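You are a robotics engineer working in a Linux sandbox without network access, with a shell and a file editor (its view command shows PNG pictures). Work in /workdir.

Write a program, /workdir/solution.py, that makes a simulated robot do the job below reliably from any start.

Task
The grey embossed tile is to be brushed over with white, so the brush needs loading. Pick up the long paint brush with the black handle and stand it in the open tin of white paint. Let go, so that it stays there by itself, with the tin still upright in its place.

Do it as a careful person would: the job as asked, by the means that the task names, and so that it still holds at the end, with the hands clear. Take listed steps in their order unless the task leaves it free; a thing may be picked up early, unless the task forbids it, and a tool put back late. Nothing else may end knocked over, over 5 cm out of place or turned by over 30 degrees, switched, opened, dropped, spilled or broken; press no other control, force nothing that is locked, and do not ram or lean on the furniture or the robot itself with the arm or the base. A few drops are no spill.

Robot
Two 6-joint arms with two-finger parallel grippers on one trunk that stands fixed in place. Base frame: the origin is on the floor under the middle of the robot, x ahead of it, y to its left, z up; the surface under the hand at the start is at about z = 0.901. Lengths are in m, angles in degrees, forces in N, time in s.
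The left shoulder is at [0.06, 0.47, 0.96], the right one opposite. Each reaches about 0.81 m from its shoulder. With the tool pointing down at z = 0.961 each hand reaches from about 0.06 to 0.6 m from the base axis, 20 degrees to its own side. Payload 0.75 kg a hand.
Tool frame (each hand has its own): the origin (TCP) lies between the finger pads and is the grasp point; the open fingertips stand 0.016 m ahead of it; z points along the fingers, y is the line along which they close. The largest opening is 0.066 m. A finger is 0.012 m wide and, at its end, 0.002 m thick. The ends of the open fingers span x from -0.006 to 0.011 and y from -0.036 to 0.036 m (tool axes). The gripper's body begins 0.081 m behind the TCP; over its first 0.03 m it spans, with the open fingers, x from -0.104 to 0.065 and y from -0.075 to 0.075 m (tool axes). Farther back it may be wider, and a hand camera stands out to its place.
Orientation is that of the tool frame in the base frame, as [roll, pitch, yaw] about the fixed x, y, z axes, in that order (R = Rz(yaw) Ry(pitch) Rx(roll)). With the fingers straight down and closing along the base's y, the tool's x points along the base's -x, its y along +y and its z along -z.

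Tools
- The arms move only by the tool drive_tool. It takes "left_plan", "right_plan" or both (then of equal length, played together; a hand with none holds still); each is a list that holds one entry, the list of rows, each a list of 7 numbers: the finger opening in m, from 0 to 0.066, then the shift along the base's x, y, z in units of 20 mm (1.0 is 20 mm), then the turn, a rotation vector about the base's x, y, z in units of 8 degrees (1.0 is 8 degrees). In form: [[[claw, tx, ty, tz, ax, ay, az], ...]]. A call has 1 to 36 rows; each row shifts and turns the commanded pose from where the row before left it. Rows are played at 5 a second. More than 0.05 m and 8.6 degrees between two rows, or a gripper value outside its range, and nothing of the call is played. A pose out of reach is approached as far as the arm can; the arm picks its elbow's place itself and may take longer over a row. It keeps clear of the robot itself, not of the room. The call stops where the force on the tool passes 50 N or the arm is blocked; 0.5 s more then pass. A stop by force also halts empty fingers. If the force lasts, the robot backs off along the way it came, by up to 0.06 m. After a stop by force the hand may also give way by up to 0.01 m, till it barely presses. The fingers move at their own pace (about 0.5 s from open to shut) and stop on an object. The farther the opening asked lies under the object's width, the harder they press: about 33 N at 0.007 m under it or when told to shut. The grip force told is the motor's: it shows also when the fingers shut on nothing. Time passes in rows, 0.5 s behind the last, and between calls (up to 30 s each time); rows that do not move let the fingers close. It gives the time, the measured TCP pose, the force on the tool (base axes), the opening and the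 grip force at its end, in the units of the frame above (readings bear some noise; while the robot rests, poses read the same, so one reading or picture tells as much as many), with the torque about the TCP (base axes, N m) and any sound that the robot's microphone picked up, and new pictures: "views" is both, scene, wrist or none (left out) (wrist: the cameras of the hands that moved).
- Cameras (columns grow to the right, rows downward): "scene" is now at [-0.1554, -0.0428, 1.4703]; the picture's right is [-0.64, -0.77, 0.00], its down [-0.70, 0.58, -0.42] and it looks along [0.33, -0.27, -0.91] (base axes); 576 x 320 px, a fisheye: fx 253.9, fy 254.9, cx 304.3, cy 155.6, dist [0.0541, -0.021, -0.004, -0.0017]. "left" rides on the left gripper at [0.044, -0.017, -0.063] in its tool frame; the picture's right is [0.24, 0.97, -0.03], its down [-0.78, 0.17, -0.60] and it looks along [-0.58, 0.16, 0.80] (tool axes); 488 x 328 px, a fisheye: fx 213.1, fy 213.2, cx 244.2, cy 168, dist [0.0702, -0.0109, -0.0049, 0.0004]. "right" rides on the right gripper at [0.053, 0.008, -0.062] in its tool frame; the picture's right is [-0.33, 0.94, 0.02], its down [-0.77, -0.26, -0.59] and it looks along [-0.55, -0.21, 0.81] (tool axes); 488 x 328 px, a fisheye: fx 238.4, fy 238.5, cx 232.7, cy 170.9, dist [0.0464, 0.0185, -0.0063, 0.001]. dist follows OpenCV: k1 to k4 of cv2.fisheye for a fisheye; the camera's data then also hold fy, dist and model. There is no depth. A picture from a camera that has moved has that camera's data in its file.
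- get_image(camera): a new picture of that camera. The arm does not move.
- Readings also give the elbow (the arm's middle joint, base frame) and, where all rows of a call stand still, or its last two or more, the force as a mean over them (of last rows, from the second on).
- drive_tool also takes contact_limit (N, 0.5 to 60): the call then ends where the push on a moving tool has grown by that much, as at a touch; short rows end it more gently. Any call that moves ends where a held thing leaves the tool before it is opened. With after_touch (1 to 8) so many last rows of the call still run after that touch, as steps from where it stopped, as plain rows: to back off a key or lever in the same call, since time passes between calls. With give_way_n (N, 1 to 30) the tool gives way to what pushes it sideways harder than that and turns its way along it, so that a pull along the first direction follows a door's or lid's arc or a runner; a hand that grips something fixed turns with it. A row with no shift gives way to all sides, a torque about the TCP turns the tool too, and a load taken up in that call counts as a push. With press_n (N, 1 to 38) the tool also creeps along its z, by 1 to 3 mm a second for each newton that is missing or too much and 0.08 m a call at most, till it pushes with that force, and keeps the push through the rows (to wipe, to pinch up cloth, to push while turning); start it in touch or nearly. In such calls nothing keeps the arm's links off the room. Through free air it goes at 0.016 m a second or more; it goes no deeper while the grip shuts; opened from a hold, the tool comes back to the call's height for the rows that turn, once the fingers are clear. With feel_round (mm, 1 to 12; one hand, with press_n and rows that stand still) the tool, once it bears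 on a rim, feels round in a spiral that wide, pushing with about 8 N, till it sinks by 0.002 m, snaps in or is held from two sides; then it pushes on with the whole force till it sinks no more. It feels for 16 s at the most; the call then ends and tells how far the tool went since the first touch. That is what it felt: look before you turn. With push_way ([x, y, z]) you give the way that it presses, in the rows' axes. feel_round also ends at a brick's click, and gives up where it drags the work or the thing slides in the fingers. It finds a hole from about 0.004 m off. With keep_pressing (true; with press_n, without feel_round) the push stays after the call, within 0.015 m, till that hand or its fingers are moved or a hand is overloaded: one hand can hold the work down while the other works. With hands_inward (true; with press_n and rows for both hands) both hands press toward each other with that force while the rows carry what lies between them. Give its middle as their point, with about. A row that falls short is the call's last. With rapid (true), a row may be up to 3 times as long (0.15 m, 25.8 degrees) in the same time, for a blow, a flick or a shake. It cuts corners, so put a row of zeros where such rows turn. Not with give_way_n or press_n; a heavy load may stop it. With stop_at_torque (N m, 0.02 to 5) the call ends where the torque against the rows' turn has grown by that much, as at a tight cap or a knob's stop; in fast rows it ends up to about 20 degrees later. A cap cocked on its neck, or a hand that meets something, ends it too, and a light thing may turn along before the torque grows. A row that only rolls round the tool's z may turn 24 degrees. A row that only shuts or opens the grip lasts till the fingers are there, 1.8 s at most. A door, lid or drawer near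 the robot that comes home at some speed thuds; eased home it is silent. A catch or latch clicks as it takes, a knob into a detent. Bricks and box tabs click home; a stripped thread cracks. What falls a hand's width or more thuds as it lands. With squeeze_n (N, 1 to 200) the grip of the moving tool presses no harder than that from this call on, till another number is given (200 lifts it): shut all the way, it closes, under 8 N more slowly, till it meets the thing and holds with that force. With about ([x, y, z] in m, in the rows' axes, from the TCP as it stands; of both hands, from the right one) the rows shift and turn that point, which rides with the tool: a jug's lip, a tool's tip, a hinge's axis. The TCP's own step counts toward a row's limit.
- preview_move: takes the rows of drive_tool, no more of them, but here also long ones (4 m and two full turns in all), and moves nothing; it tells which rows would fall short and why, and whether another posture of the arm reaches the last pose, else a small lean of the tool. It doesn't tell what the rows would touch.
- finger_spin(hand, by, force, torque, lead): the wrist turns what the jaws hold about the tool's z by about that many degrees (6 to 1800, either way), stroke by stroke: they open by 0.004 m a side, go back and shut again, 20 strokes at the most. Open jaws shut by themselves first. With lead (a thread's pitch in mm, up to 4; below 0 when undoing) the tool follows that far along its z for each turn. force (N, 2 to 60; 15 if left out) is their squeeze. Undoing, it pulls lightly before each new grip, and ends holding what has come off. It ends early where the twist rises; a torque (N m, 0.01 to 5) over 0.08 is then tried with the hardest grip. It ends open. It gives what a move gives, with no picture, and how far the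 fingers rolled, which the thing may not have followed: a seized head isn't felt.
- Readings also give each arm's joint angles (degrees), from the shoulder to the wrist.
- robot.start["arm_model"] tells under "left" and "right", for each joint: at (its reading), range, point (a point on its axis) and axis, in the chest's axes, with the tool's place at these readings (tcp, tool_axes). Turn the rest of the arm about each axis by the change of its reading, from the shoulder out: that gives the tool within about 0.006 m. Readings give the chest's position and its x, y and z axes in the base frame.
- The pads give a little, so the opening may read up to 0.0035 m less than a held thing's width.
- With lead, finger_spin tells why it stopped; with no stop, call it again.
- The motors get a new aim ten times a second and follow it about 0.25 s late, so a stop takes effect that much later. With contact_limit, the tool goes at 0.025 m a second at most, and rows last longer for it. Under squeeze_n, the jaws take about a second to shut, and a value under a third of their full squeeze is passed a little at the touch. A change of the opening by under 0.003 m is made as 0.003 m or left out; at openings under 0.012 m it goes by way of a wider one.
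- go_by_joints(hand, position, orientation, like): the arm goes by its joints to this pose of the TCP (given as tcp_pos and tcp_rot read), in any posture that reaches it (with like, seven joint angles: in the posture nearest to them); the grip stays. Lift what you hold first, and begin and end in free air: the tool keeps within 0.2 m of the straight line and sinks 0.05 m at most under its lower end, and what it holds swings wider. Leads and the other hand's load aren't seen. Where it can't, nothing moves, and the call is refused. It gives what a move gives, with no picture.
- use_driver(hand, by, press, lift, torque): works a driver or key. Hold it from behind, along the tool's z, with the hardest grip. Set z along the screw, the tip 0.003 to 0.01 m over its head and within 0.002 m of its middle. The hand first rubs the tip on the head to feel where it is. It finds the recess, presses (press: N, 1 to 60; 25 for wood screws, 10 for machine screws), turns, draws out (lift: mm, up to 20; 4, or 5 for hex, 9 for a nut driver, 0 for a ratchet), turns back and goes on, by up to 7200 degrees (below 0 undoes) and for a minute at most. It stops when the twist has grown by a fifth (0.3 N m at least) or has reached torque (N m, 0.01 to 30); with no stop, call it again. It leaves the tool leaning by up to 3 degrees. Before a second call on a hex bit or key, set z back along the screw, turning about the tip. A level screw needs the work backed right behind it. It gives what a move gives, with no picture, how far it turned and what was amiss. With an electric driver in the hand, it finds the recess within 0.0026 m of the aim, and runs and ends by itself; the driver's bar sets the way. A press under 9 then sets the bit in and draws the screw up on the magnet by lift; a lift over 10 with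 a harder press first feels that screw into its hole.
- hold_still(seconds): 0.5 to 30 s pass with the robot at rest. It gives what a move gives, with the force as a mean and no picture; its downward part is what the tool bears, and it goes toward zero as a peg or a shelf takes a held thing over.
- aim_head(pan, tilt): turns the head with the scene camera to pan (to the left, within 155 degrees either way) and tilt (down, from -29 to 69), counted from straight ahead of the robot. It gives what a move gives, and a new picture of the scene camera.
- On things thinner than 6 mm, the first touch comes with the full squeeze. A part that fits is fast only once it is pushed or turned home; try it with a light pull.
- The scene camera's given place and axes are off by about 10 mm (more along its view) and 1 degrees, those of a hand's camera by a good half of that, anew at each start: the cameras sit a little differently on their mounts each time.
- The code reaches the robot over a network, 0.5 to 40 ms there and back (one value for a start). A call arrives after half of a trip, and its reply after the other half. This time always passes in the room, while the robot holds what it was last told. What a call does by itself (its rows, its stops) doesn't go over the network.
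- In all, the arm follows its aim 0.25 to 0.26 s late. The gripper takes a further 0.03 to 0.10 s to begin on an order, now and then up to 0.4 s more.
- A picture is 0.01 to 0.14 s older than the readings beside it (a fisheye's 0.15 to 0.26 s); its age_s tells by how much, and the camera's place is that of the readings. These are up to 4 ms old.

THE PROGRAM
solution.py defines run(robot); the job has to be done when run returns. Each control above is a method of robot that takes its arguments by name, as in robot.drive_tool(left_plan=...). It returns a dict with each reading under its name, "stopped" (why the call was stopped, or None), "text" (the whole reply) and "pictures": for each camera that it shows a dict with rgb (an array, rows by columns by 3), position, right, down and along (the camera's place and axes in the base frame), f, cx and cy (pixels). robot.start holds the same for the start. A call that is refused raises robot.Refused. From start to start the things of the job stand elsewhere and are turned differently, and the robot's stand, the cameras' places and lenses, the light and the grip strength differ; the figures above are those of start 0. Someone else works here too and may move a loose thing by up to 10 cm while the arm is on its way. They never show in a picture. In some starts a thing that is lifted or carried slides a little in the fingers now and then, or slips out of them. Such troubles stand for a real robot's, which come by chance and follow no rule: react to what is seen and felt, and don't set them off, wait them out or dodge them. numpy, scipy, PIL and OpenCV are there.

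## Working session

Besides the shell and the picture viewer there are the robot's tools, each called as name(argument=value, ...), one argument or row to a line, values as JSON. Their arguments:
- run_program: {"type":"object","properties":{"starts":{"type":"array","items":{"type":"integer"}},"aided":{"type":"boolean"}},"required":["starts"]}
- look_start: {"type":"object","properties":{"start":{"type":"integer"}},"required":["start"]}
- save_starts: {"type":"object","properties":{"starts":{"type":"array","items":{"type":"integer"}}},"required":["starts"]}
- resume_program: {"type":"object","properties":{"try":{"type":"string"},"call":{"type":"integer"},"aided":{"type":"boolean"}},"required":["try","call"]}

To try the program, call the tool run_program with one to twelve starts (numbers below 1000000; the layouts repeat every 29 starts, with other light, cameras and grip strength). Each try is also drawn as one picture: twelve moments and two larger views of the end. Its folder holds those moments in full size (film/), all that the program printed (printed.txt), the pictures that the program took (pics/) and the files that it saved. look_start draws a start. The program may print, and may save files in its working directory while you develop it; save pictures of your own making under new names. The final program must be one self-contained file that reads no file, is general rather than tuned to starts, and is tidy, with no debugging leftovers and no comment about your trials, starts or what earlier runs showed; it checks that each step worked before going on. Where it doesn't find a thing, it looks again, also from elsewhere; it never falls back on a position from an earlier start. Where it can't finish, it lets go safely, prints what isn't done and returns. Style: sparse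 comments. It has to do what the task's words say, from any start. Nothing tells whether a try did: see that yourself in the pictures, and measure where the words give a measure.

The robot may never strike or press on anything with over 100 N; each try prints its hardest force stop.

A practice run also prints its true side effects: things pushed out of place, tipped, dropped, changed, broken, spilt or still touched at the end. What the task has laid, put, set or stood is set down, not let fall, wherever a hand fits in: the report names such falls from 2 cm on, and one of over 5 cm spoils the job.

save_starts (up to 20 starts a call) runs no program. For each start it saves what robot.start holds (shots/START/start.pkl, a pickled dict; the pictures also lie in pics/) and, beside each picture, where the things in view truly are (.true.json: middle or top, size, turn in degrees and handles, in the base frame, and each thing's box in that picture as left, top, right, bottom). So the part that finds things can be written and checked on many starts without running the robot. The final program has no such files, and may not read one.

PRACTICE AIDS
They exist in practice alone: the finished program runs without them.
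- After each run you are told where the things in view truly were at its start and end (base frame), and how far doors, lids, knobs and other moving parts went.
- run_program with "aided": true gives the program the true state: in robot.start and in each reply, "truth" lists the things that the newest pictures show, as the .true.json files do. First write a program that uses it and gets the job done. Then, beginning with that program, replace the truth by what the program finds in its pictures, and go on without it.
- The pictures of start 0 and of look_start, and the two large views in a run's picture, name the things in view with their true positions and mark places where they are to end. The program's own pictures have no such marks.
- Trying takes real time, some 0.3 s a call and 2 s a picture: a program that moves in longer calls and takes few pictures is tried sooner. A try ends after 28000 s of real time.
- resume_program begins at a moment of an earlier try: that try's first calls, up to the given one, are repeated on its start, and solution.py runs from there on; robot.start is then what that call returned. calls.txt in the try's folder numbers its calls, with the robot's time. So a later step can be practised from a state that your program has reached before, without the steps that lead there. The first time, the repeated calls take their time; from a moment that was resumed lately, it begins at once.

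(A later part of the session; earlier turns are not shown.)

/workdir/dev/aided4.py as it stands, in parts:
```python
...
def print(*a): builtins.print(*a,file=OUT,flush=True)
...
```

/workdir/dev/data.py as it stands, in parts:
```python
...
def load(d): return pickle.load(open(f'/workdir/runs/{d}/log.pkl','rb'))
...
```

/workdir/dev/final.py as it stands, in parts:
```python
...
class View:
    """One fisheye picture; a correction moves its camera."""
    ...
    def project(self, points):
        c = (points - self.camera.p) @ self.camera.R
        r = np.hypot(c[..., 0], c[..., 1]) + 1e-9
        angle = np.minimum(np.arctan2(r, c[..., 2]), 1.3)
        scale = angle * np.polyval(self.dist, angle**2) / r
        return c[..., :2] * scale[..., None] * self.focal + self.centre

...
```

View /workdir/runs/020_start200/film.png

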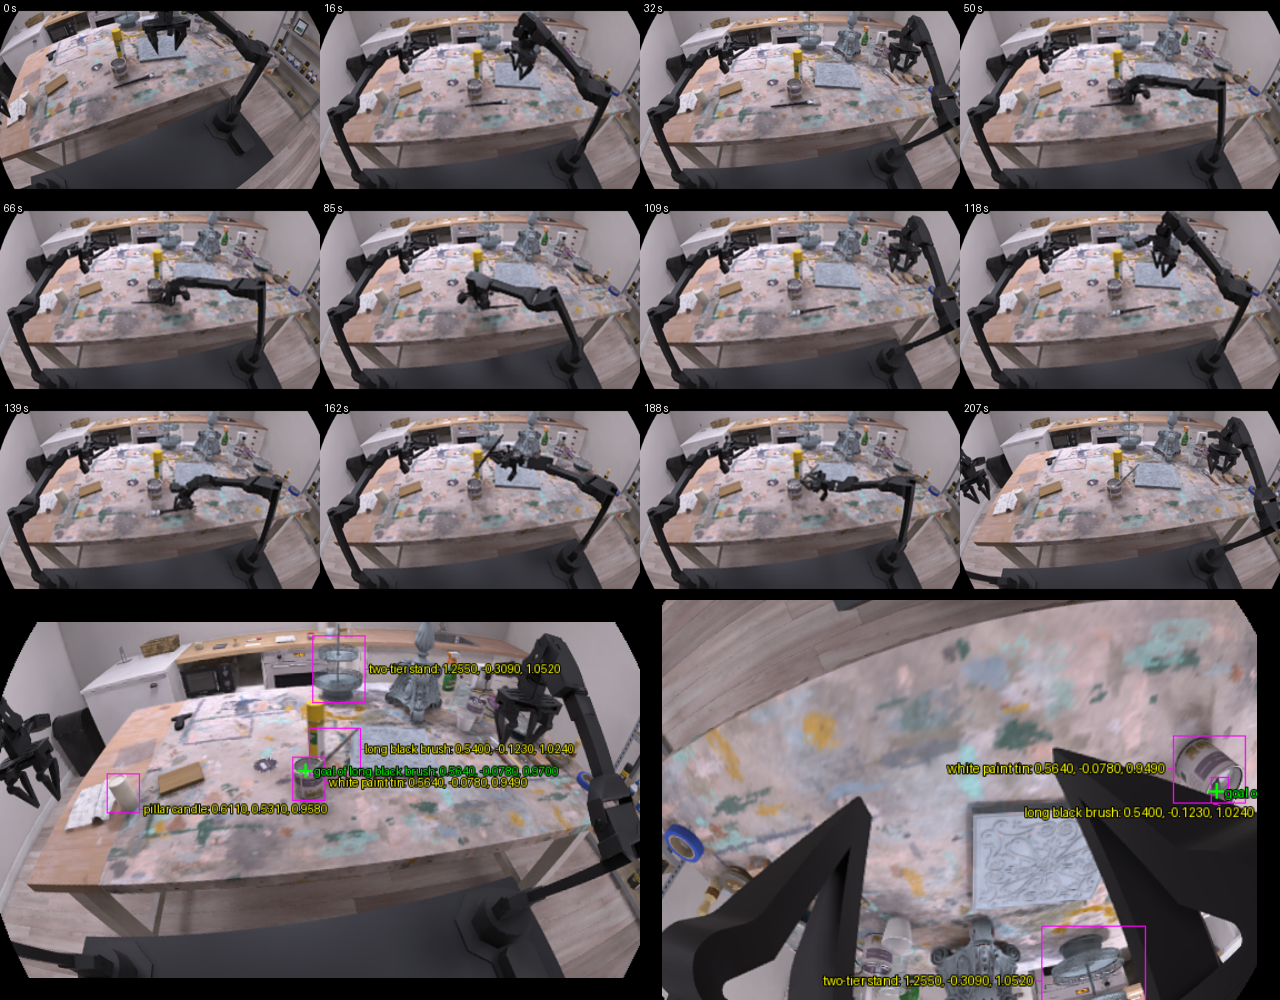

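View /workdir/runs/020_start207/film.png

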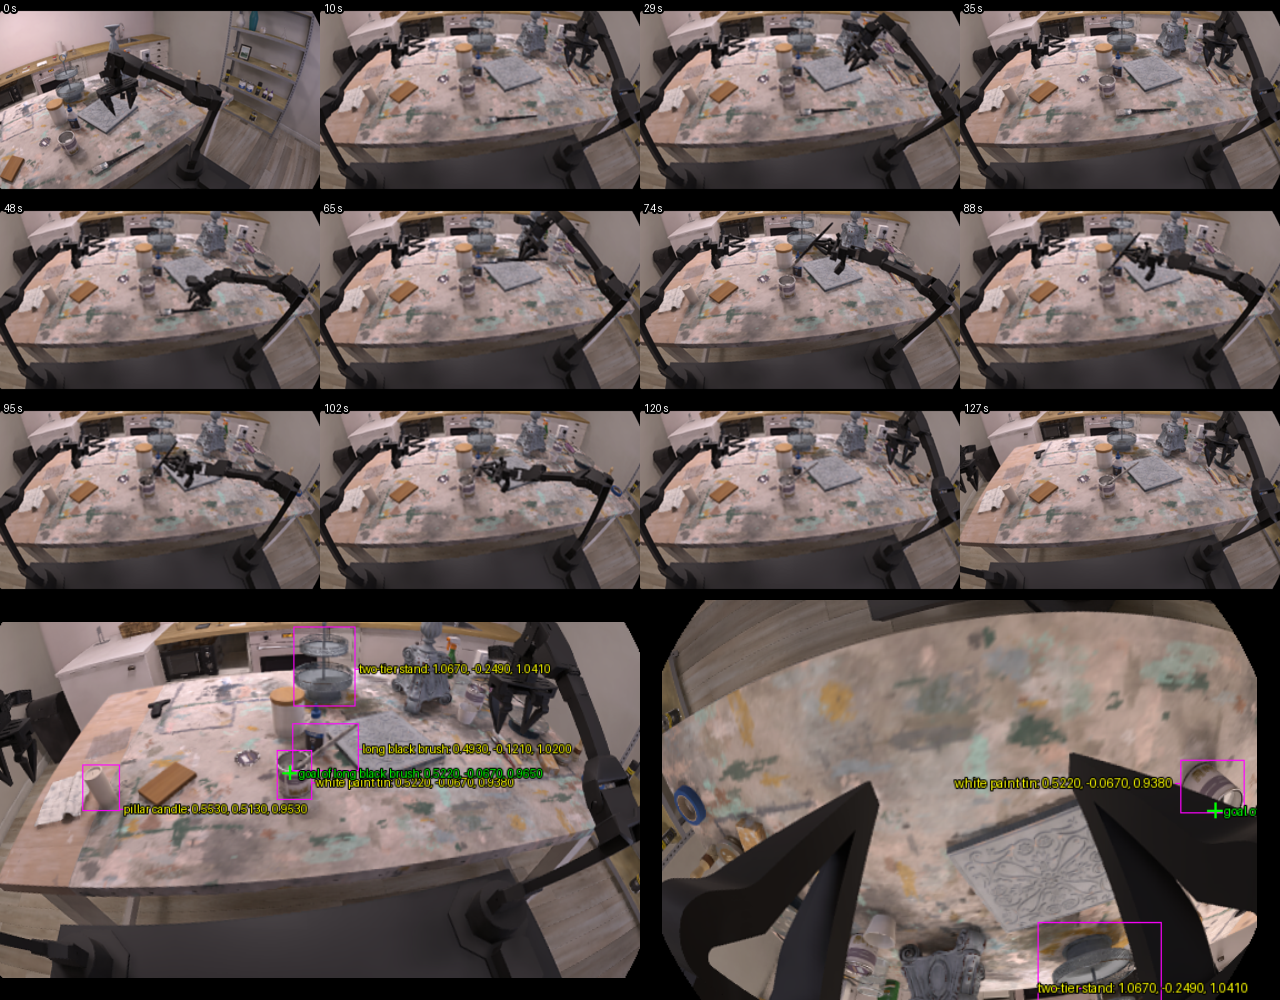

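```bash
cd /workdir && cmp solution.py dev/final.py && ls runs/020_start200 runs/020_start200/film && python -c "
from PIL import Image
import glob
for f in sorted(glob.glob('runs/020_start200/film/*'))+['runs/020_start200/film.png']: print(f, Image.open(f).size)"
```

```text
runs/020_start200:
calls.txt
film
film.png
pics
printed.txt
solution.py

runs/020_start200/film:
00_0s.png
01_16s.png
02_32s.png
03_50s.png
04_66s.png
05_85s.png
06_109s.png
07_118s.png
08_139s.png
09_162s.png
10_188s.png
11_207s.png
runs/020_start200/film/00_0s.png (640, 400)
runs/020_start200/film/01_16s.png (640, 400)
runs/020_start200/film/02_32s.png (640, 400)
runs/020_start200/film/03_50s.png (640, 400)
runs/020_start200/film/04_66s.png (640, 400)
runs/020_start200/film/05_85s.png (640, 400)
runs/020_start200/film/06_109s.png (640, 400)
runs/020_start200/film/07_118s.png (640, 400)
runs/020_start200/film/08_139s.png (640, 400)
runs/020_start200/film/09_162s.png (640, 400)
runs/020_start200/film/10_188s.png (640, 400)
runs/020_start200/film/11_207s.png (640, 400)
runs/020_start200/film.png (1280, 1000)
```

```bash
cd /workdir && ls runs/020_start201/pics | tail -8 && cat runs/020_start201/pics/$(ls runs/020_start201/pics | grep left.json | tail -1) && cat runs/020_start201/calls.txt | cut -c1-150 | tail -62
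```

```text
056_scene.json
056_scene.png
057_left.json
057_left.png
069_scene.json
069_scene.png
070_left.json
070_left.png
{"position": [0.5764, 0.2655, 1.2884], "right": [-0.8997, -0.2395, 0.3651], "down": [-0.4256, 0.6676, -0.6109], "along": [-0.0974, -0.7049, -0.7026], "f": 222.7, "cx": 245.8, "cy": 165.4, "fy": 222.8, "dist": [0.0202, 0.0012, -0.0083, 0.0002], "model": "fisheye", "age_s": 0.227}1 1.2 s drive_tool
2 4.3 s drive_tool
3 5.6 s aim_head
4 6.1 s get_image
5 10.8 s drive_tool
6 10.9 s get_image
7 15.8 s drive_tool
8 17.7 s drive_tool
9 17.8 s get_image
10 20.0 s drive_tool
11 20.0 s get_image
12 21.8 s drive_tool
13 21.9 s get_image
14 23.3 s drive_tool
15 24.2 s drive_tool
16 25.1 s drive_tool
17 26.1 s drive_tool
18 27.0 s drive_tool
19 27.9 s drive_tool
20 28.9 s drive_tool
21 29.8 s drive_tool
22 30.8 s drive_tool
23 31.7 s drive_tool
24 32.6 s drive_tool
25 33.6 s drive_tool
26 34.5 s drive_tool
27 35.4 s drive_tool
28 36.4 s drive_tool
29 37.3 s drive_tool
30 38.8 s drive_tool
31 40.4 s drive_tool
32 42.3 s drive_tool
33 44.2 s drive_tool
34 50.6 s drive_tool
35 52.0 s drive_tool
36 53.0 s aim_head
37 53.5 s get_image
38 59.8 s drive_tool
39 60.8 s aim_head
40 60.8 s get_image
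41 66.4 s drive_tool
42 67.4 s drive_tool
43 68.4 s aim_head
44 68.4 s get_image
45 74.5 s drive_tool
46 75.5 s aim_head
47 75.6 s get_image
48 81.4 s drive_tool
49 83.2 s drive_tool
50 84.5 s drive_tool
51 86.0 s drive_tool
52 88.6 s drive_tool
53 91.9 s drive_tool
54 93.0 s drive_tool
55 98.0 s drive_tool
56 99.0 s aim_head
57 99.0 s get_image
58 100.4 s drive_tool
59 105.2 s drive_tool
```

```bash
cd /workdir && cat > dev/ends.py <<'EOF'
import sys, glob, json, numpy as np, cv2
sys.path.insert(0, '/workdir/dev')
from final import View
tins = json.loads(sys.argv[2])
tiles = []
for d in sorted(glob.glob(sys.argv[1])):
    s = d.split('start')[-1]
    col = []
    for cam, r in (('left', 95), ('scene', 55)):
        f = sorted(glob.glob(f'{d}/pics/*_{cam}.png'))[-1 if cam == 'scene' else -2]
        p = json.load(open(f[:-3] + 'json')); im = cv2.imread(f); p['rgb'] = im[..., ::-1]
        u, v = View(p).project(np.array(tins[s]) + [0, 0, 0.07]).astype(int)
        im = cv2.copyMakeBorder(im, r, r, r, r, cv2.BORDER_CONSTANT)
        col.append(cv2.resize(im[v:v + 2 * r, u:u + 2 * r], (280, 280), interpolation=cv2.INTER_CUBIC))
    t = np.vstack(col); cv2.putText(t, s, (4, 18), 0, 0.6, (0, 255, 255), 2); tiles.append(t)
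while len(tiles) % 5: tiles.append(0 * tiles[0])
cv2.imwrite(sys.argv[3], np.vstack([np.hstack(tiles[i:i + 5]) for i in range(0, len(tiles), 5)]))
EOF
python dev/ends.py 'runs/020_*' '{"200":[0.564,-0.078,0.949],"201":[0.579,-0.011,0.944],"202":[0.526,0.017,0.947],"203":[0.56,-0.033,0.948],"204":[0.571,-0.104,0.955],"205":[0.575,-0.027,0.941],"206":[0.579,-0.026,0.948],"207":[0.522,-0.067,0.938],"208":[0.526,-0.014,0.939],"209":[0.569,0.041,0.941]}' dev/ends020.png && echo ok
```

```text
ok
```

View /workdir/dev/ends020.png

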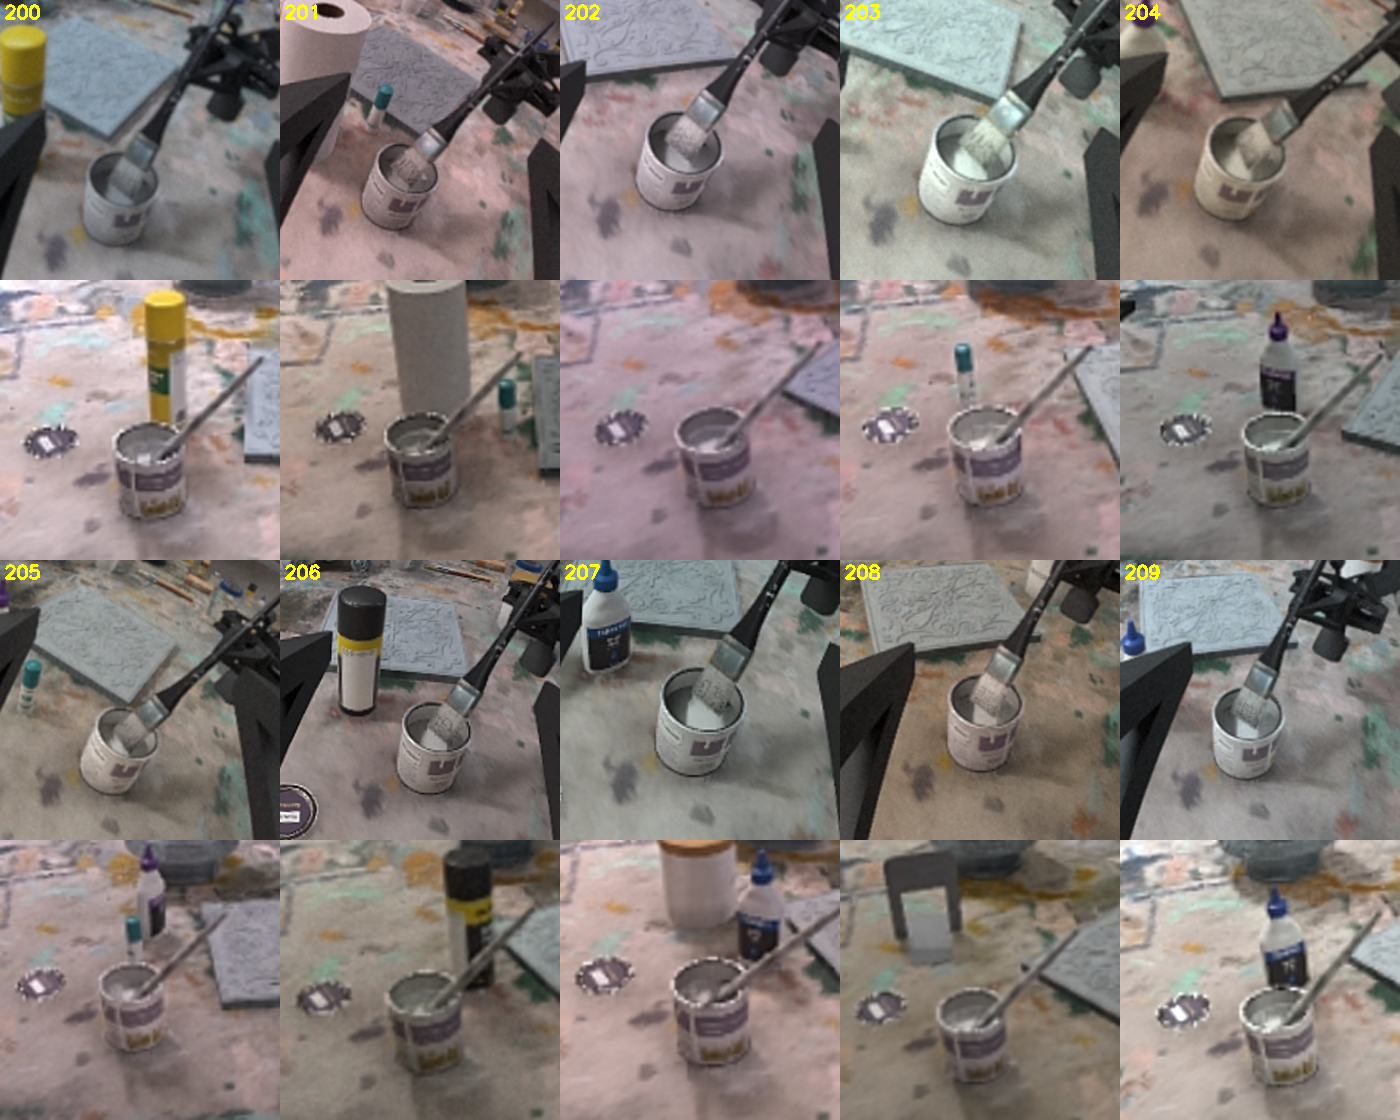

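run_program(
  starts=[210,211,212,213,214,215,216,217,218],
)

```text
start 210: the program ran to its end; ended at 100 s after 54 calls; force stops 0; side effects: none; picture: runs/021_start210/film.png
truly, at the start (base frame, m): long black brush middle [0.452, -0.194, 0.9], turned -51.0 degrees; white paint tin middle [0.572, 0.088, 0.939], turned -84.0 degrees; two-tier stand middle [1.115, -0.005, 1.042], turned 89.0 degrees; pillar candle middle [0.525, 0.692, 0.955], turned -138.0 degrees; wooden plaque middle [0.579, 0.453, 0.901], turned -36.0 degrees
truly, at the end (base frame, m): long black brush middle [0.555, 0.04, 1.014], turned 70.0 degrees; white paint tin middle [0.572, 0.088, 0.939], turned -84.0 degrees; two-tier stand middle [1.115, -0.005, 1.042], turned 89.0 degrees; pillar candle middle [0.525, 0.692, 0.955], turned -138.0 degrees; wooden plaque middle [0.579, 0.453, 0.901], turned -36.0 degrees
The brush stands in the tin of white paint.

start 211: the program ran to its end; ended at 136 s after 83 calls; force stops 0; side effects: none; picture: runs/021_start211/film.png
truly, at the start (base frame, m): long black brush middle [0.442, -0.145, 0.903], turned -106.0 degrees; white paint tin middle [0.588, 0.015, 0.943], turned -85.0 degrees; two-tier stand middle [1.254, -0.162, 1.046], turned -89.0 degrees; pillar candle middle [0.588, 0.55, 0.955], turned -54.0 degrees
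truly, at the end (base frame, m): long black brush middle [0.557, -0.028, 1.02], turned 58.0 degrees; white paint tin middle [0.588, 0.015, 0.943], turned -85.0 degrees; two-tier stand middle [1.254, -0.162, 1.046], turned -89.0 degrees; bookend middle [0.539, -0.514, 0.978], turned 180.0 degrees; pillar candle middle [0.588, 0.55, 0.955], turned -54.0 degrees
Setback: stopped in row 6 (right hand): the held thing left the tool.
The brush stands in the tin of white paint.

start 212: the program ran to its end; ended at 96 s after 53 calls; force stops 0; side effects: none; picture: runs/021_start212/film.png
truly, at the start (base frame, m): long black brush middle [0.424, -0.257, 0.915], turned 45.0 degrees; white paint tin middle [0.586, -0.02, 0.955], turned -83.0 degrees; two-tier stand middle [1.251, -0.055, 1.058], turned 49.0 degrees; pillar candle middle [0.569, 0.529, 0.966], turned -102.0 degrees; wooden plaque middle [0.605, 0.329, 0.917], turned -96.0 degrees
truly, at the end (base frame, m): long black brush middle [0.559, -0.068, 1.033], turned 58.0 degrees; white paint tin middle [0.586, -0.02, 0.955], turned -83.0 degrees; two-tier stand middle [1.251, -0.055, 1.058], turned 49.0 degrees; pillar candle middle [0.569, 0.529, 0.966], turned -102.0 degrees
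The brush stands in the tin of white paint.

start 213: the program ran to its end; ended at 158 s after 91 calls; force stops 0; side effects: none; picture: runs/021_start213/film.png
truly, at the start (base frame, m): long black brush middle [0.449, -0.051, 0.898], turned 134.0 degrees; white paint tin middle [0.576, 0.028, 0.937], turned -85.0 degrees; two-tier stand middle [1.193, 0.039, 1.04], turned 64.0 degrees; glue stick middle [0.611, 0.243, 0.939], turned 51.0 degrees
truly, at the end (base frame, m): long black brush middle [0.552, -0.02, 1.014], turned 65.0 degrees; white paint tin middle [0.576, 0.028, 0.937], turned -85.0 degrees; two-tier stand middle [1.193, 0.039, 1.04], turned 64.0 degrees; pillar candle middle [0.532, 0.616, 0.954], turned -131.0 degrees
Setback: stopped in row 5 (right hand): the held thing left the tool.
The brush stands in the tin of white paint.

start 214: the program ran to its end; ended at 106 s after 58 calls; force stops 0; side effects: none; picture: runs/021_start214/film.png
truly, at the start (base frame, m): long black brush middle [0.513, -0.298, 0.906], turned 79.0 degrees; white paint tin middle [0.57, 0.009, 0.946], turned -86.0 degrees; two-tier stand middle [1.222, -0.013, 1.049], turned 167.0 degrees; pillar candle middle [0.579, 0.549, 0.957], turned -44.0 degrees; wooden plaque middle [0.586, 0.378, 0.908], turned -105.0 degrees
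truly, at the end (base frame, m): long black brush middle [0.548, -0.038, 1.02], turned 65.0 degrees; white paint tin middle [0.57, 0.009, 0.946], turned -86.0 degrees; two-tier stand middle [1.222, -0.013, 1.049], turned 167.0 degrees; pillar candle middle [0.579, 0.549, 0.957], turned -44.0 degrees; wooden plaque middle [0.586, 0.378, 0.908], turned -105.0 degrees
The brush stands in the tin of white paint.

start 215: the program ran to its end; ended at 167 s after 87 calls; force stops 0; side effects: none; picture: runs/021_start215/film.png
truly, at the start (base frame, m): long black brush middle [0.371, -0.225, 0.901], turned 132.0 degrees; white paint tin middle [0.558, 0.038, 0.94], turned -84.0 degrees; two-tier stand middle [1.129, -0.053, 1.043], turned -172.0 degrees; pillar candle middle [0.574, 0.614, 0.956], turned -31.0 degrees; wooden plaque middle [0.566, 0.389, 0.902], turned -113.0 degrees; lid middle [0.547, -0.428, 1.083], turned 9.0 degrees; furniture polish can middle [0.547, -0.428, 0.991], turned 9.0 degrees
truly, at the end (base frame, m): long black brush middle [0.544, -0.011, 1.016], turned 72.0 degrees; white paint tin middle [0.558, 0.038, 0.94], turned -84.0 degrees; two-tier stand middle [1.129, -0.053, 1.043], turned -172.0 degrees; lid middle [0.547, -0.428, 1.083], turned 9.0 degrees; furniture polish can middle [0.547, -0.428, 0.991], turned 9.0 degrees; pillar candle middle [0.574, 0.614, 0.956], turned -31.0 degrees; wooden plaque middle [0.566, 0.389, 0.902], turned -113.0 degrees
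Setback: the brush is no longer where it was seen.
Setback: stopped in row 6 (right hand): the held thing left the tool.
The brush stands in the tin of white paint.

start 216: the program ran to its end; ended at 113 s after 55 calls; force stops 0; side effects: none; picture: runs/021_start216/film.png
truly, at the start (base frame, m): long black brush middle [0.404, -0.079, 0.908], turned 88.0 degrees; white paint tin middle [0.563, 0.052, 0.948], turned -91.0 degrees; two-tier stand middle [1.081, -0.036, 1.051], turned -115.0 degrees
truly, at the end (base frame, m): long black brush middle [0.541, 0.005, 1.023], turned 65.0 degrees; white paint tin middle [0.563, 0.052, 0.948], turned -91.0 degrees; two-tier stand middle [1.081, -0.036, 1.051], turned -115.0 degrees
The brush stands in the tin of white paint.

start 217: the program ran to its end; ended at 98 s after 50 calls; force stops 0; side effects: none; picture: runs/021_start217/film.png
truly, at the start (base frame, m): long black brush middle [0.373, -0.326, 0.907], turned 121.0 degrees; white paint tin middle [0.562, -0.071, 0.947], turned -92.0 degrees; two-tier stand middle [1.131, -0.24, 1.05], turned -72.0 degrees
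truly, at the end (base frame, m): long black brush middle [0.528, -0.112, 1.024], turned 53.0 degrees; white paint tin middle [0.562, -0.071, 0.947], turned -92.0 degrees; two-tier stand middle [1.131, -0.24, 1.05], turned -72.0 degrees
The brush stands in the tin of white paint.

start 218: the program ran to its end; ended at 106 s after 55 calls; force stops 0; side effects: none; picture: runs/021_start218/film.png
truly, at the start (base frame, m): long black brush middle [0.466, -0.343, 0.909], turned 98.0 degrees; white paint tin middle [0.59, -0.024, 0.949], turned -91.0 degrees; two-tier stand middle [1.133, -0.133, 1.052], turned -81.0 degrees; pillar candle middle [0.653, 0.493, 0.957], turned -99.0 degrees
truly, at the end (base frame, m): long black brush middle [0.56, -0.066, 1.025], turned 59.0 degrees; white paint tin middle [0.59, -0.024, 0.949], turned -91.0 degrees; two-tier stand middle [1.133, -0.133, 1.052], turned -81.0 degrees
The brush stands in the tin of white paint.
```

run_program(
  starts=[219,220,221,222,223,224,225,226,227,228],
)

```text
start 219: the program ran to its end; ended at 124 s after 68 calls; force stops 0; side effects: none; picture: runs/022_start219/film.png
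truly, at the start (base frame, m): long black brush middle [0.486, -0.117, 0.899], turned 112.0 degrees; white paint tin middle [0.667, 0.087, 0.938], turned -97.0 degrees; two-tier stand middle [1.299, -0.068, 1.041], turned 27.0 degrees; lid middle [0.535, -0.438, 1.064], turned 42.0 degrees
truly, at the end (base frame, m): long black brush middle [0.643, 0.042, 1.013], turned 61.0 degrees; white paint tin middle [0.667, 0.087, 0.938], turned -97.0 degrees; two-tier stand middle [1.299, -0.068, 1.041], turned 27.0 degrees; lid middle [0.535, -0.438, 1.064], turned 42.0 degrees; spray can middle [0.535, -0.438, 0.98], turned 42.0 degrees
The brush stands in the tin of white paint.

start 220: the program ran to its end; ended at 214 s after 134 calls; force stops 0; side effects: none; picture: runs/022_start220/film.png
truly, at the start (base frame, m): long black brush middle [0.431, -0.085, 0.905], turned 107.0 degrees; white paint tin middle [0.557, 0.019, 0.945], turned -85.0 degrees; two-tier stand middle [1.23, -0.105, 1.048], turned 72.0 degrees; pillar candle middle [0.531, 0.644, 0.953], turned -31.0 degrees; wooden plaque middle [0.627, 0.36, 0.907], turned -64.0 degrees
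truly, at the end (base frame, m): long black brush middle [0.537, -0.027, 1.019], turned 66.0 degrees; white paint tin middle [0.558, 0.019, 0.945], turned -85.0 degrees; two-tier stand middle [1.23, -0.105, 1.048], turned 72.0 degrees; pillar candle middle [0.531, 0.644, 0.953], turned -31.0 degrees
Setback: the brush is no longer where it was seen.
The brush stands in the tin of white paint.

start 221: the program ran to its end; ended at 143 s after 70 calls; force stops 0; side effects: none; picture: runs/022_start221/film.png
truly, at the start (base frame, m): long black brush middle [0.386, -0.051, 0.899], turned 132.0 degrees; white paint tin middle [0.575, 0.03, 0.939], turned -93.0 degrees; two-tier stand middle [1.114, -0.142, 1.042], turned -120.0 degrees
truly, at the end (base frame, m): long black brush middle [0.549, -0.024, 1.019], turned 66.0 degrees; white paint tin middle [0.575, 0.03, 0.939], turned -93.0 degrees; two-tier stand middle [1.114, -0.142, 1.042], turned -120.0 degrees
Setback: the brush is no longer where it was seen.
The brush stands in the tin of white paint.

start 222: the program ran to its end; ended at 99 s after 53 calls; force stops 0; side effects: none; picture: runs/022_start222/film.png
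truly, at the start (base frame, m): long black brush middle [0.379, -0.193, 0.904], turned -56.0 degrees; white paint tin middle [0.587, -0.047, 0.944], turned -94.0 degrees; two-tier stand middle [1.229, -0.272, 1.047], turned -143.0 degrees; pillar candle middle [0.628, 0.55, 0.961], turned -85.0 degrees
truly, at the end (base frame, m): long black brush middle [0.561, -0.091, 1.018], turned 59.0 degrees; white paint tin middle [0.587, -0.047, 0.944], turned -94.0 degrees; two-tier stand middle [1.229, -0.272, 1.047], turned -143.0 degrees; pillar candle middle [0.628, 0.55, 0.961], turned -85.0 degrees
The brush stands in the tin of white paint.

start 223: the program ran to its end; ended at 116 s after 63 calls; force stops 0; side effects: none; picture: runs/022_start223/film.png
truly, at the start (base frame, m): long black brush middle [0.388, -0.223, 0.912], turned -57.0 degrees; white paint tin middle [0.571, 0.038, 0.952], turned -92.0 degrees; two-tier stand middle [1.253, -0.11, 1.055], turned 41.0 degrees; wooden plaque middle [0.64, 0.43, 0.914], turned -61.0 degrees
truly, at the end (base frame, m): long black brush middle [0.541, -0.019, 1.035], turned 62.0 degrees; white paint tin middle [0.571, 0.038, 0.952], turned -92.0 degrees; two-tier stand middle [1.253, -0.11, 1.055], turned 41.0 degrees
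Setback: the brush is no longer where it was seen.
The brush stands in the tin of white paint.

start 224: the program ran to its end; ended at 99 s after 54 calls; force stops 0; side effects: none; picture: runs/022_start224/film.png
truly, at the start (base frame, m): long black brush middle [0.34, -0.245, 0.915], turned -102.0 degrees; white paint tin middle [0.56, -0.02, 0.954], turned -94.0 degrees; two-tier stand middle [1.16, -0.144, 1.057], turned -104.0 degrees; pillar candle middle [0.6, 0.583, 0.97], turned -84.0 degrees
truly, at the end (base frame, m): long black brush middle [0.535, -0.065, 1.029], turned 61.0 degrees; white paint tin middle [0.56, -0.02, 0.954], turned -94.0 degrees; two-tier stand middle [1.16, -0.144, 1.057], turned -104.0 degrees; pillar candle middle [0.6, 0.583, 0.97], turned -84.0 degrees
The brush stands in the tin of white paint.

start 225: the program ran to its end; ended at 130 s after 78 calls; force stops 0; side effects: none; picture: runs/022_start225/film.png
truly, at the start (base frame, m): long black brush middle [0.377, -0.261, 0.912], turned -115.0 degrees; white paint tin middle [0.554, -0.026, 0.951], turned -96.0 degrees; two-tier stand middle [1.132, -0.209, 1.054], turned -158.0 degrees; glue bottle middle [0.511, -0.463, 0.992], turned 32.0 degrees
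truly, at the end (base frame, m): long black brush middle [0.53, -0.072, 1.027], turned 65.0 degrees; white paint tin middle [0.554, -0.026, 0.951], turned -96.0 degrees; two-tier stand middle [1.132, -0.209, 1.054], turned -158.0 degrees; glue bottle middle [0.511, -0.463, 0.992], turned 32.0 degrees
Setback: stopped in row 3 (right hand): the held thing left the tool.
The brush stands in the tin of white paint.

start 226: the program ran to its end; ended at 116 s after 64 calls; force stops 0; side effects: none; picture: runs/022_start226/film.png
truly, at the start (base frame, m): long black brush middle [0.375, -0.278, 0.909], turned 9.0 degrees; white paint tin middle [0.559, -0.057, 0.948], turned -94.0 degrees; two-tier stand middle [1.22, -0.222, 1.051], turned -22.0 degrees; glue stick middle [0.469, -0.469, 0.95], turned -38.0 degrees; pillar candle middle [0.637, 0.536, 0.965], turned -75.0 degrees
truly, at the end (base frame, m): long black brush middle [0.531, -0.103, 1.025], turned 60.0 degrees; white paint tin middle [0.559, -0.057, 0.948], turned -94.0 degrees; two-tier stand middle [1.22, -0.222, 1.051], turned -22.0 degrees; glue stick middle [0.469, -0.469, 0.95], turned -38.0 degrees; pillar candle middle [0.637, 0.536, 0.965], turned -75.0 degrees
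Setback: the brush is no longer where it was seen.
The brush stands in the tin of white paint.

start 227: the program ran to its end; ended at 142 s after 78 calls; force stops 0; side effects: none; picture: runs/022_start227/film.png
truly, at the start (base frame, m): long black brush middle [0.468, -0.288, 0.914], turned 123.0 degrees; white paint tin middle [0.598, -0.006, 0.954], turned -87.0 degrees; two-tier stand middle [1.307, -0.148, 1.057], turned 9.0 degrees
truly, at the end (base frame, m): long black brush middle [0.569, -0.049, 1.029], turned 59.0 degrees; white paint tin middle [0.598, -0.007, 0.954], turned -87.0 degrees; two-tier stand middle [1.307, -0.148, 1.057], turned 9.0 degrees
Setback: stopped in row 6 (right hand): the held thing left the tool.
The brush stands in the tin of white paint.

start 228: the program ran to its end; ended at 108 s after 58 calls; force stops 0; side effects: none; picture: runs/022_start228/film.png
truly, at the start (base frame, m): long black brush middle [0.455, -0.15, 0.914], turned 98.0 degrees; white paint tin middle [0.56, -0.096, 0.954], turned -93.0 degrees; two-tier stand middle [1.232, -0.298, 1.057], turned -77.0 degrees; pillar candle middle [0.692, 0.467, 0.968], turned -120.0 degrees
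truly, at the end (base frame, m): long black brush middle [0.532, -0.139, 1.029], turned 57.0 degrees; white paint tin middle [0.56, -0.096, 0.954], turned -93.0 degrees; two-tier stand middle [1.232, -0.298, 1.057], turned -77.0 degrees
The brush stands in the tin of white paint.
```

```bash
cd /workdir && cat > dev/ends2.py <<'EOF'
import sys, glob, json, numpy as np, cv2
sys.path.insert(0, '/workdir/dev')
from final import View
E = {200:([0.54,-0.123,1.024],[0.564,-0.078,0.949]),201:([0.553,-0.057,1.02],[0.579,-0.011,0.944]),202:([0.503,-0.031,1.023],[0.526,0.017,0.947]),
203:([0.53,-0.073,1.023],[0.56,-0.033,0.948]),204:([0.541,-0.145,1.03],[0.571,-0.104,0.955]),205:([0.542,-0.069,1.018],[0.575,-0.027,0.941]),
206:([0.546,-0.07,1.027],[0.579,-0.026,0.948]),207:([0.493,-0.121,1.02],[0.522,-0.067,0.938]),208:([0.504,-0.062,1.015],[0.526,-0.014,0.939]),
209:([0.554,-0.008,1.017],[0.569,0.041,0.941]),210:([0.555,0.04,1.014],[0.572,0.088,0.939]),211:([0.557,-0.028,1.02],[0.588,0.015,0.943]),
212:([0.559,-0.068,1.033],[0.586,-0.02,0.955]),213:([0.552,-0.02,1.014],[0.576,0.028,0.937]),214:([0.548,-0.038,1.02],[0.57,0.009,0.946]),
215:([0.544,-0.011,1.016],[0.558,0.038,0.94]),216:([0.541,0.005,1.023],[0.563,0.052,0.948]),217:([0.528,-0.112,1.024],[0.562,-0.071,0.947]),
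218:([0.56,-0.066,1.025],[0.59,-0.024,0.949]),219:([0.643,0.042,1.013],[0.667,0.087,0.938]),220:([0.537,-0.027,1.019],[0.558,0.019,0.945]),
221:([0.549,-0.024,1.019],[0.575,0.03,0.939]),222:([0.561,-0.091,1.018],[0.587,-0.047,0.944]),223:([0.541,-0.019,1.035],[0.571,0.038,0.952]),
224:([0.535,-0.065,1.029],[0.56,-0.02,0.954]),225:([0.53,-0.072,1.027],[0.554,-0.026,0.951]),226:([0.531,-0.103,1.025],[0.559,-0.057,0.948]),
227:([0.569,-0.049,1.029],[0.598,-0.007,0.954]),228:([0.532,-0.139,1.029],[0.56,-0.096,0.954])}
tiles = []
for s, (b, t) in E.items():
    d = np.subtract(b, t)
    print(s, 'aside %.3f above %.3f' % (np.hypot(*d[:2]), d[2]), end=' | ' if s % 3 != 1 else '\n')
    run = glob.glob(f'runs/02[012]_start{s}')[0]
    f = sorted(glob.glob(f'{run}/pics/*_left.png'))[-1]
    p = json.load(open(f[:-3] + 'json')); im = cv2.imread(f); p['rgb'] = im[..., ::-1]
    r = 85
    u, v = View(p).project(np.array(t) + [0, 0, 0.07]).astype(int)
    im = cv2.copyMakeBorder(im, r, r, r, r, cv2.BORDER_CONSTANT)
    k = cv2.resize(im[v:v + 2 * r, u:u + 2 * r], (240, 240), interpolation=cv2.INTER_CUBIC)
    cv2.putText(k, str(s), (4, 18), 0, 0.6, (0, 255, 255), 2); tiles.append(k)
tiles.append(0 * tiles[0])
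cv2.imwrite('dev/ends_all.png', np.vstack([np.hstack(tiles[i:i + 6]) for i in range(0, 30, 6)]))
rows = []
for s in (200, 207, 220, 221, 223, 226, 215, 211, 213, 225, 227):
    run = glob.glob(f'runs/02[012]_start{s}')[0]
    fs = sorted(glob.glob(f'{run}/pics/*_scene.png'))
    fs = [f for f in fs if not f.endswith('000_scene.png')]
    pair = [cv2.resize(cv2.imread(f)[90:230, 190:430], None, fx=1.5, fy=1.5, interpolation=cv2.INTER_CUBIC) for f in fs[:2]]
    k = np.hstack(pair); cv2.putText(k, str(s), (4, 18), 0, 0.6, (0, 255, 255), 2); rows.append(k)
rows.append(0 * rows[0])
cv2.imwrite('dev/setbacks.png', np.hstack([np.vstack(rows[:6]), np.vstack(rows[6:])]))
EOF
python dev/ends2.py && echo && echo ok && cmp solution.py runs/022_start228/solution.py && echo same && grep -c . runs/02[012]_*/printed.txt | grep -v ':1$'
```

```text
200 aside 0.051 above 0.075 | 201 aside 0.053 above 0.076 | 202 aside 0.053 above 0.076
203 aside 0.050 above 0.075 | 204 aside 0.051 above 0.075 | 205 aside 0.053 above 0.077
206 aside 0.055 above 0.079 | 207 aside 0.061 above 0.082 | 208 aside 0.053 above 0.076
209 aside 0.051 above 0.076 | 210 aside 0.051 above 0.075 | 211 aside 0.053 above 0.077
212 aside 0.055 above 0.078 | 213 aside 0.054 above 0.077 | 214 aside 0.052 above 0.074
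215 aside 0.051 above 0.076 | 216 aside 0.052 above 0.075 | 217 aside 0.053 above 0.077
218 aside 0.052 above 0.076 | 219 aside 0.051 above 0.075 | 220 aside 0.051 above 0.074
221 aside 0.060 above 0.080 | 222 aside 0.051 above 0.074 | 223 aside 0.064 above 0.083
224 aside 0.051 above 0.075 | 225 aside 0.052 above 0.076 | 226 aside 0.054 above 0.077
227 aside 0.051 above 0.075 | 228 aside 0.051 above 0.075 | 
ok
same
runs/020_start200/printed.txt:2
runs/020_start207/printed.txt:2
runs/021_start211/printed.txt:2
runs/021_start213/printed.txt:2
runs/021_start215/printed.txt:3
runs/022_start220/printed.txt:2
runs/022_start221/printed.txt:2
runs/022_start223/printed.txt:2
runs/022_start225/printed.txt:2
runs/022_start226/printed.txt:2
runs/022_start227/printed.txt:2
```

View /workdir/dev/ends_all.png

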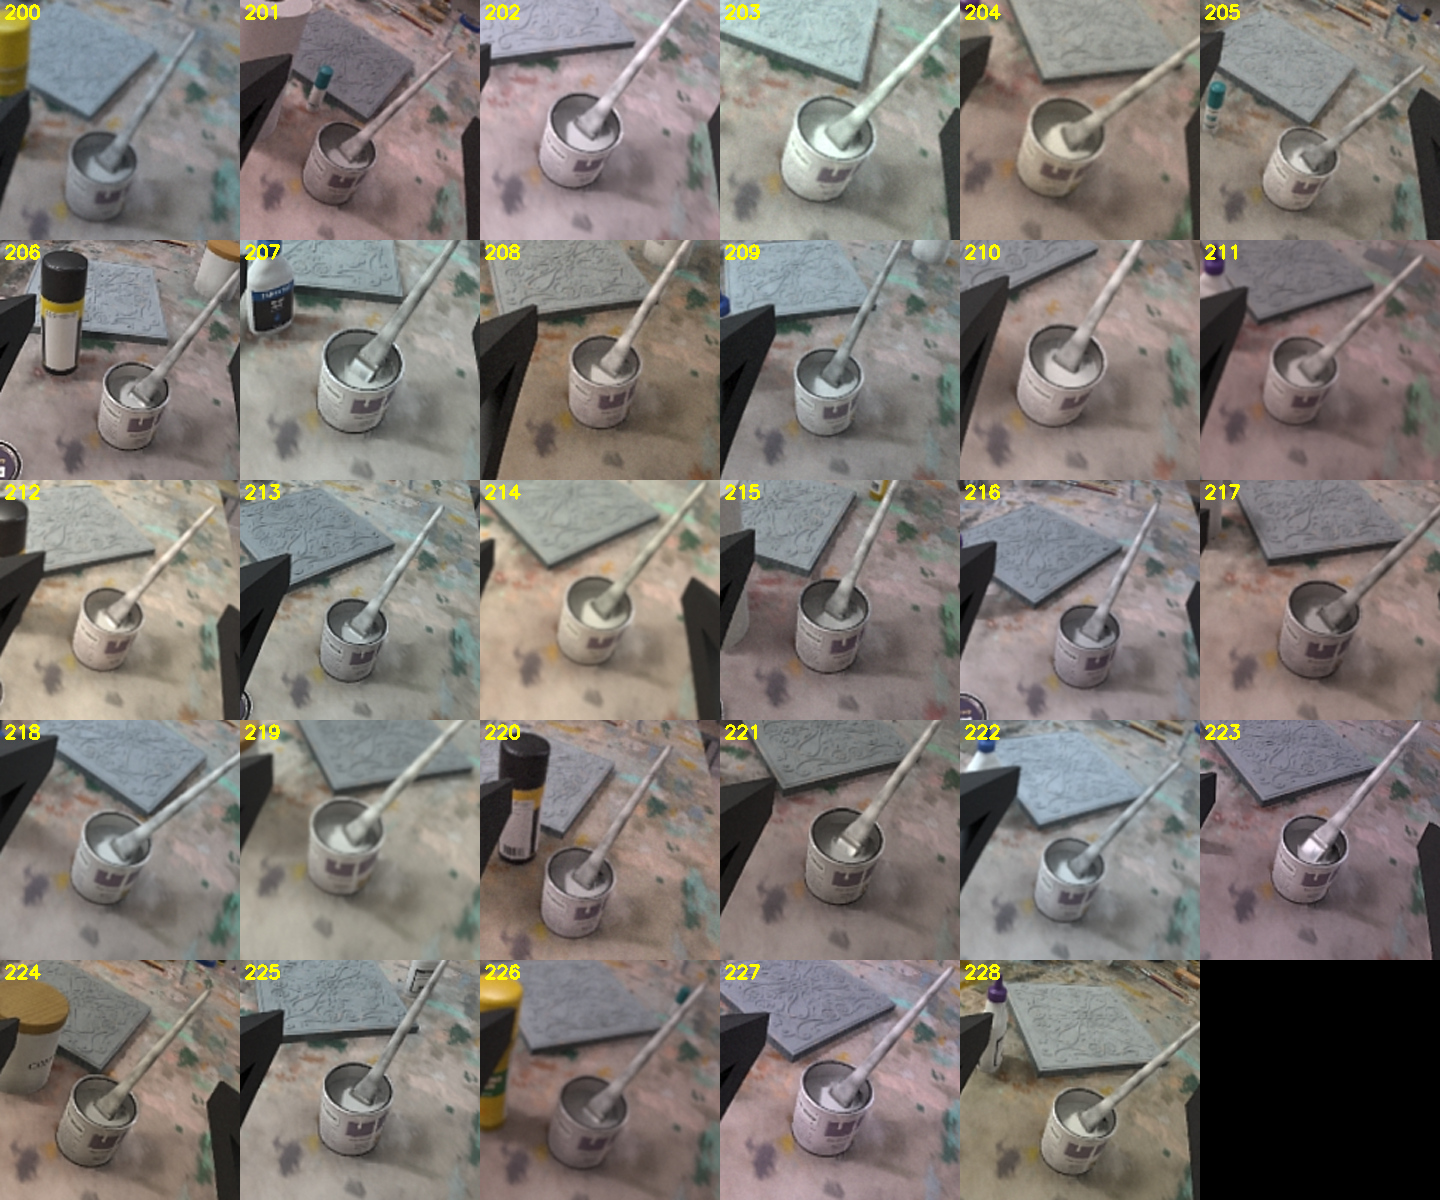

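View /workdir/dev/setbacks.png

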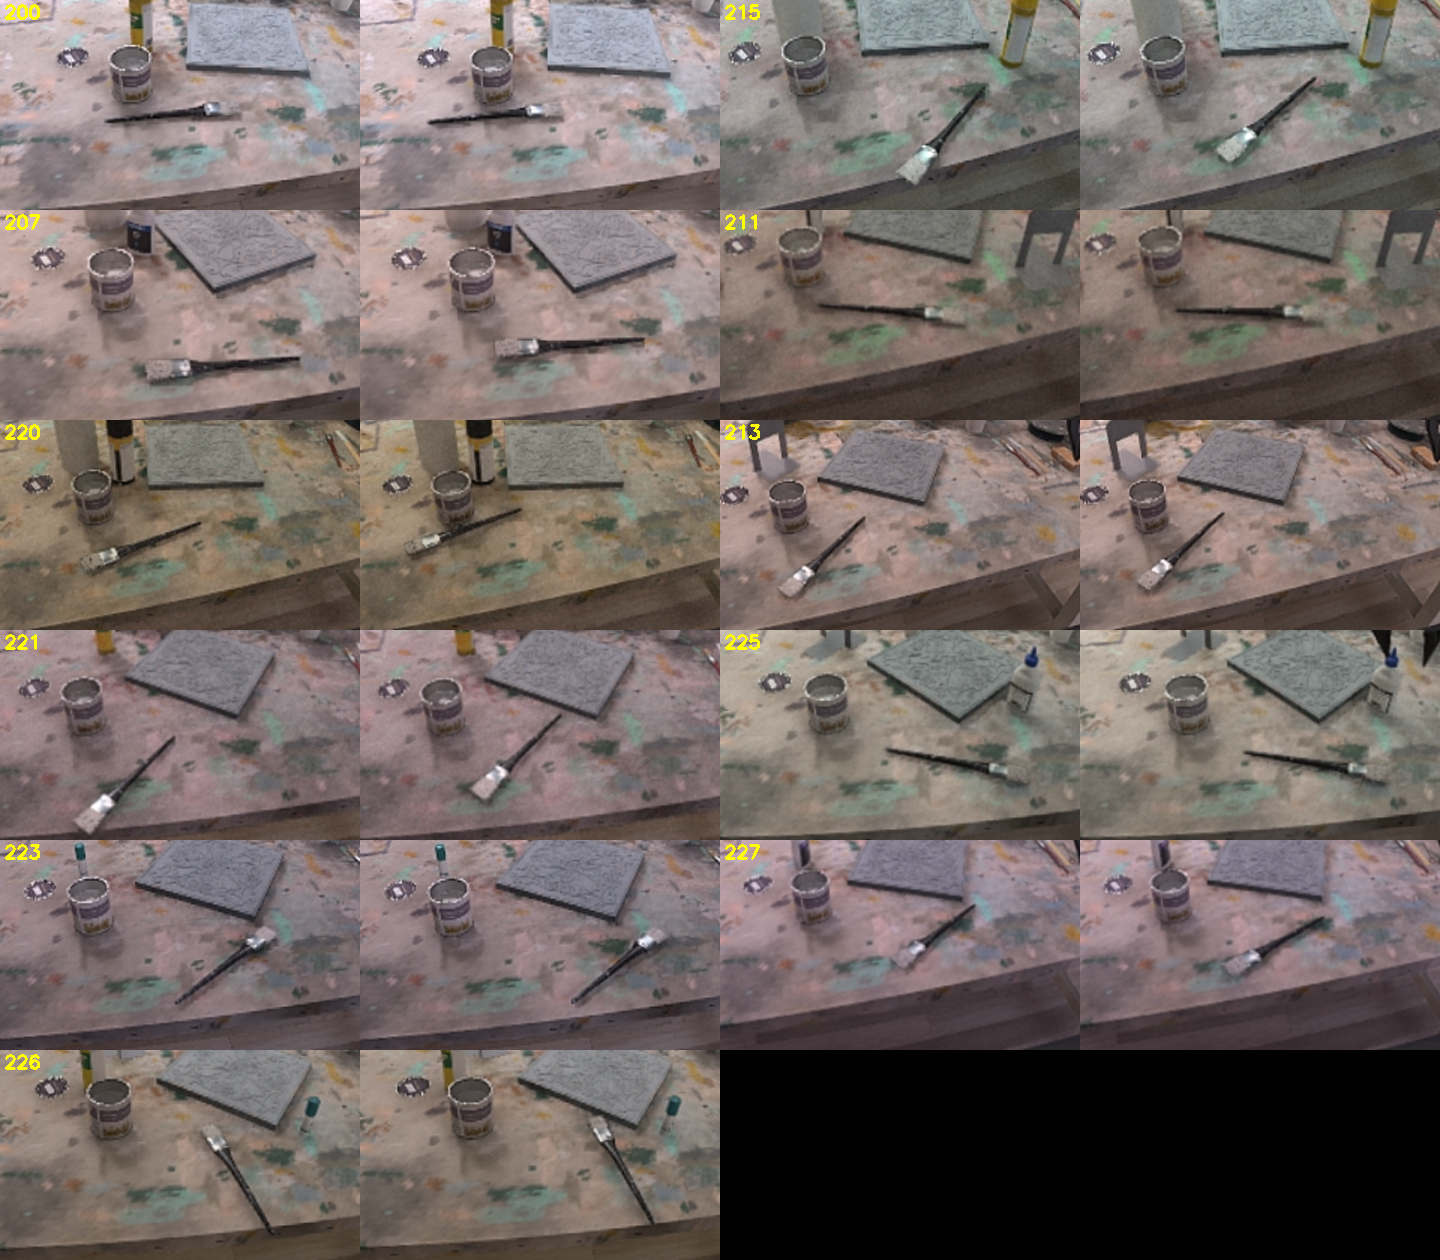

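save_starts(
  starts=[207,221,223,222,206],
)

```text
shots/207: start.pkl, pics/000_scene.true.json, pics/000_right.true.json, pics/000_left.true.json
shots/221: start.pkl, pics/000_scene.true.json, pics/000_right.true.json, pics/000_left.true.json
shots/223: start.pkl, pics/000_scene.true.json, pics/000_right.true.json, pics/000_left.true.json
shots/222: start.pkl, pics/000_scene.true.json, pics/000_right.true.json, pics/000_left.true.json
shots/206: start.pkl, pics/000_scene.true.json, pics/000_right.true.json, pics/000_left.true.json
```

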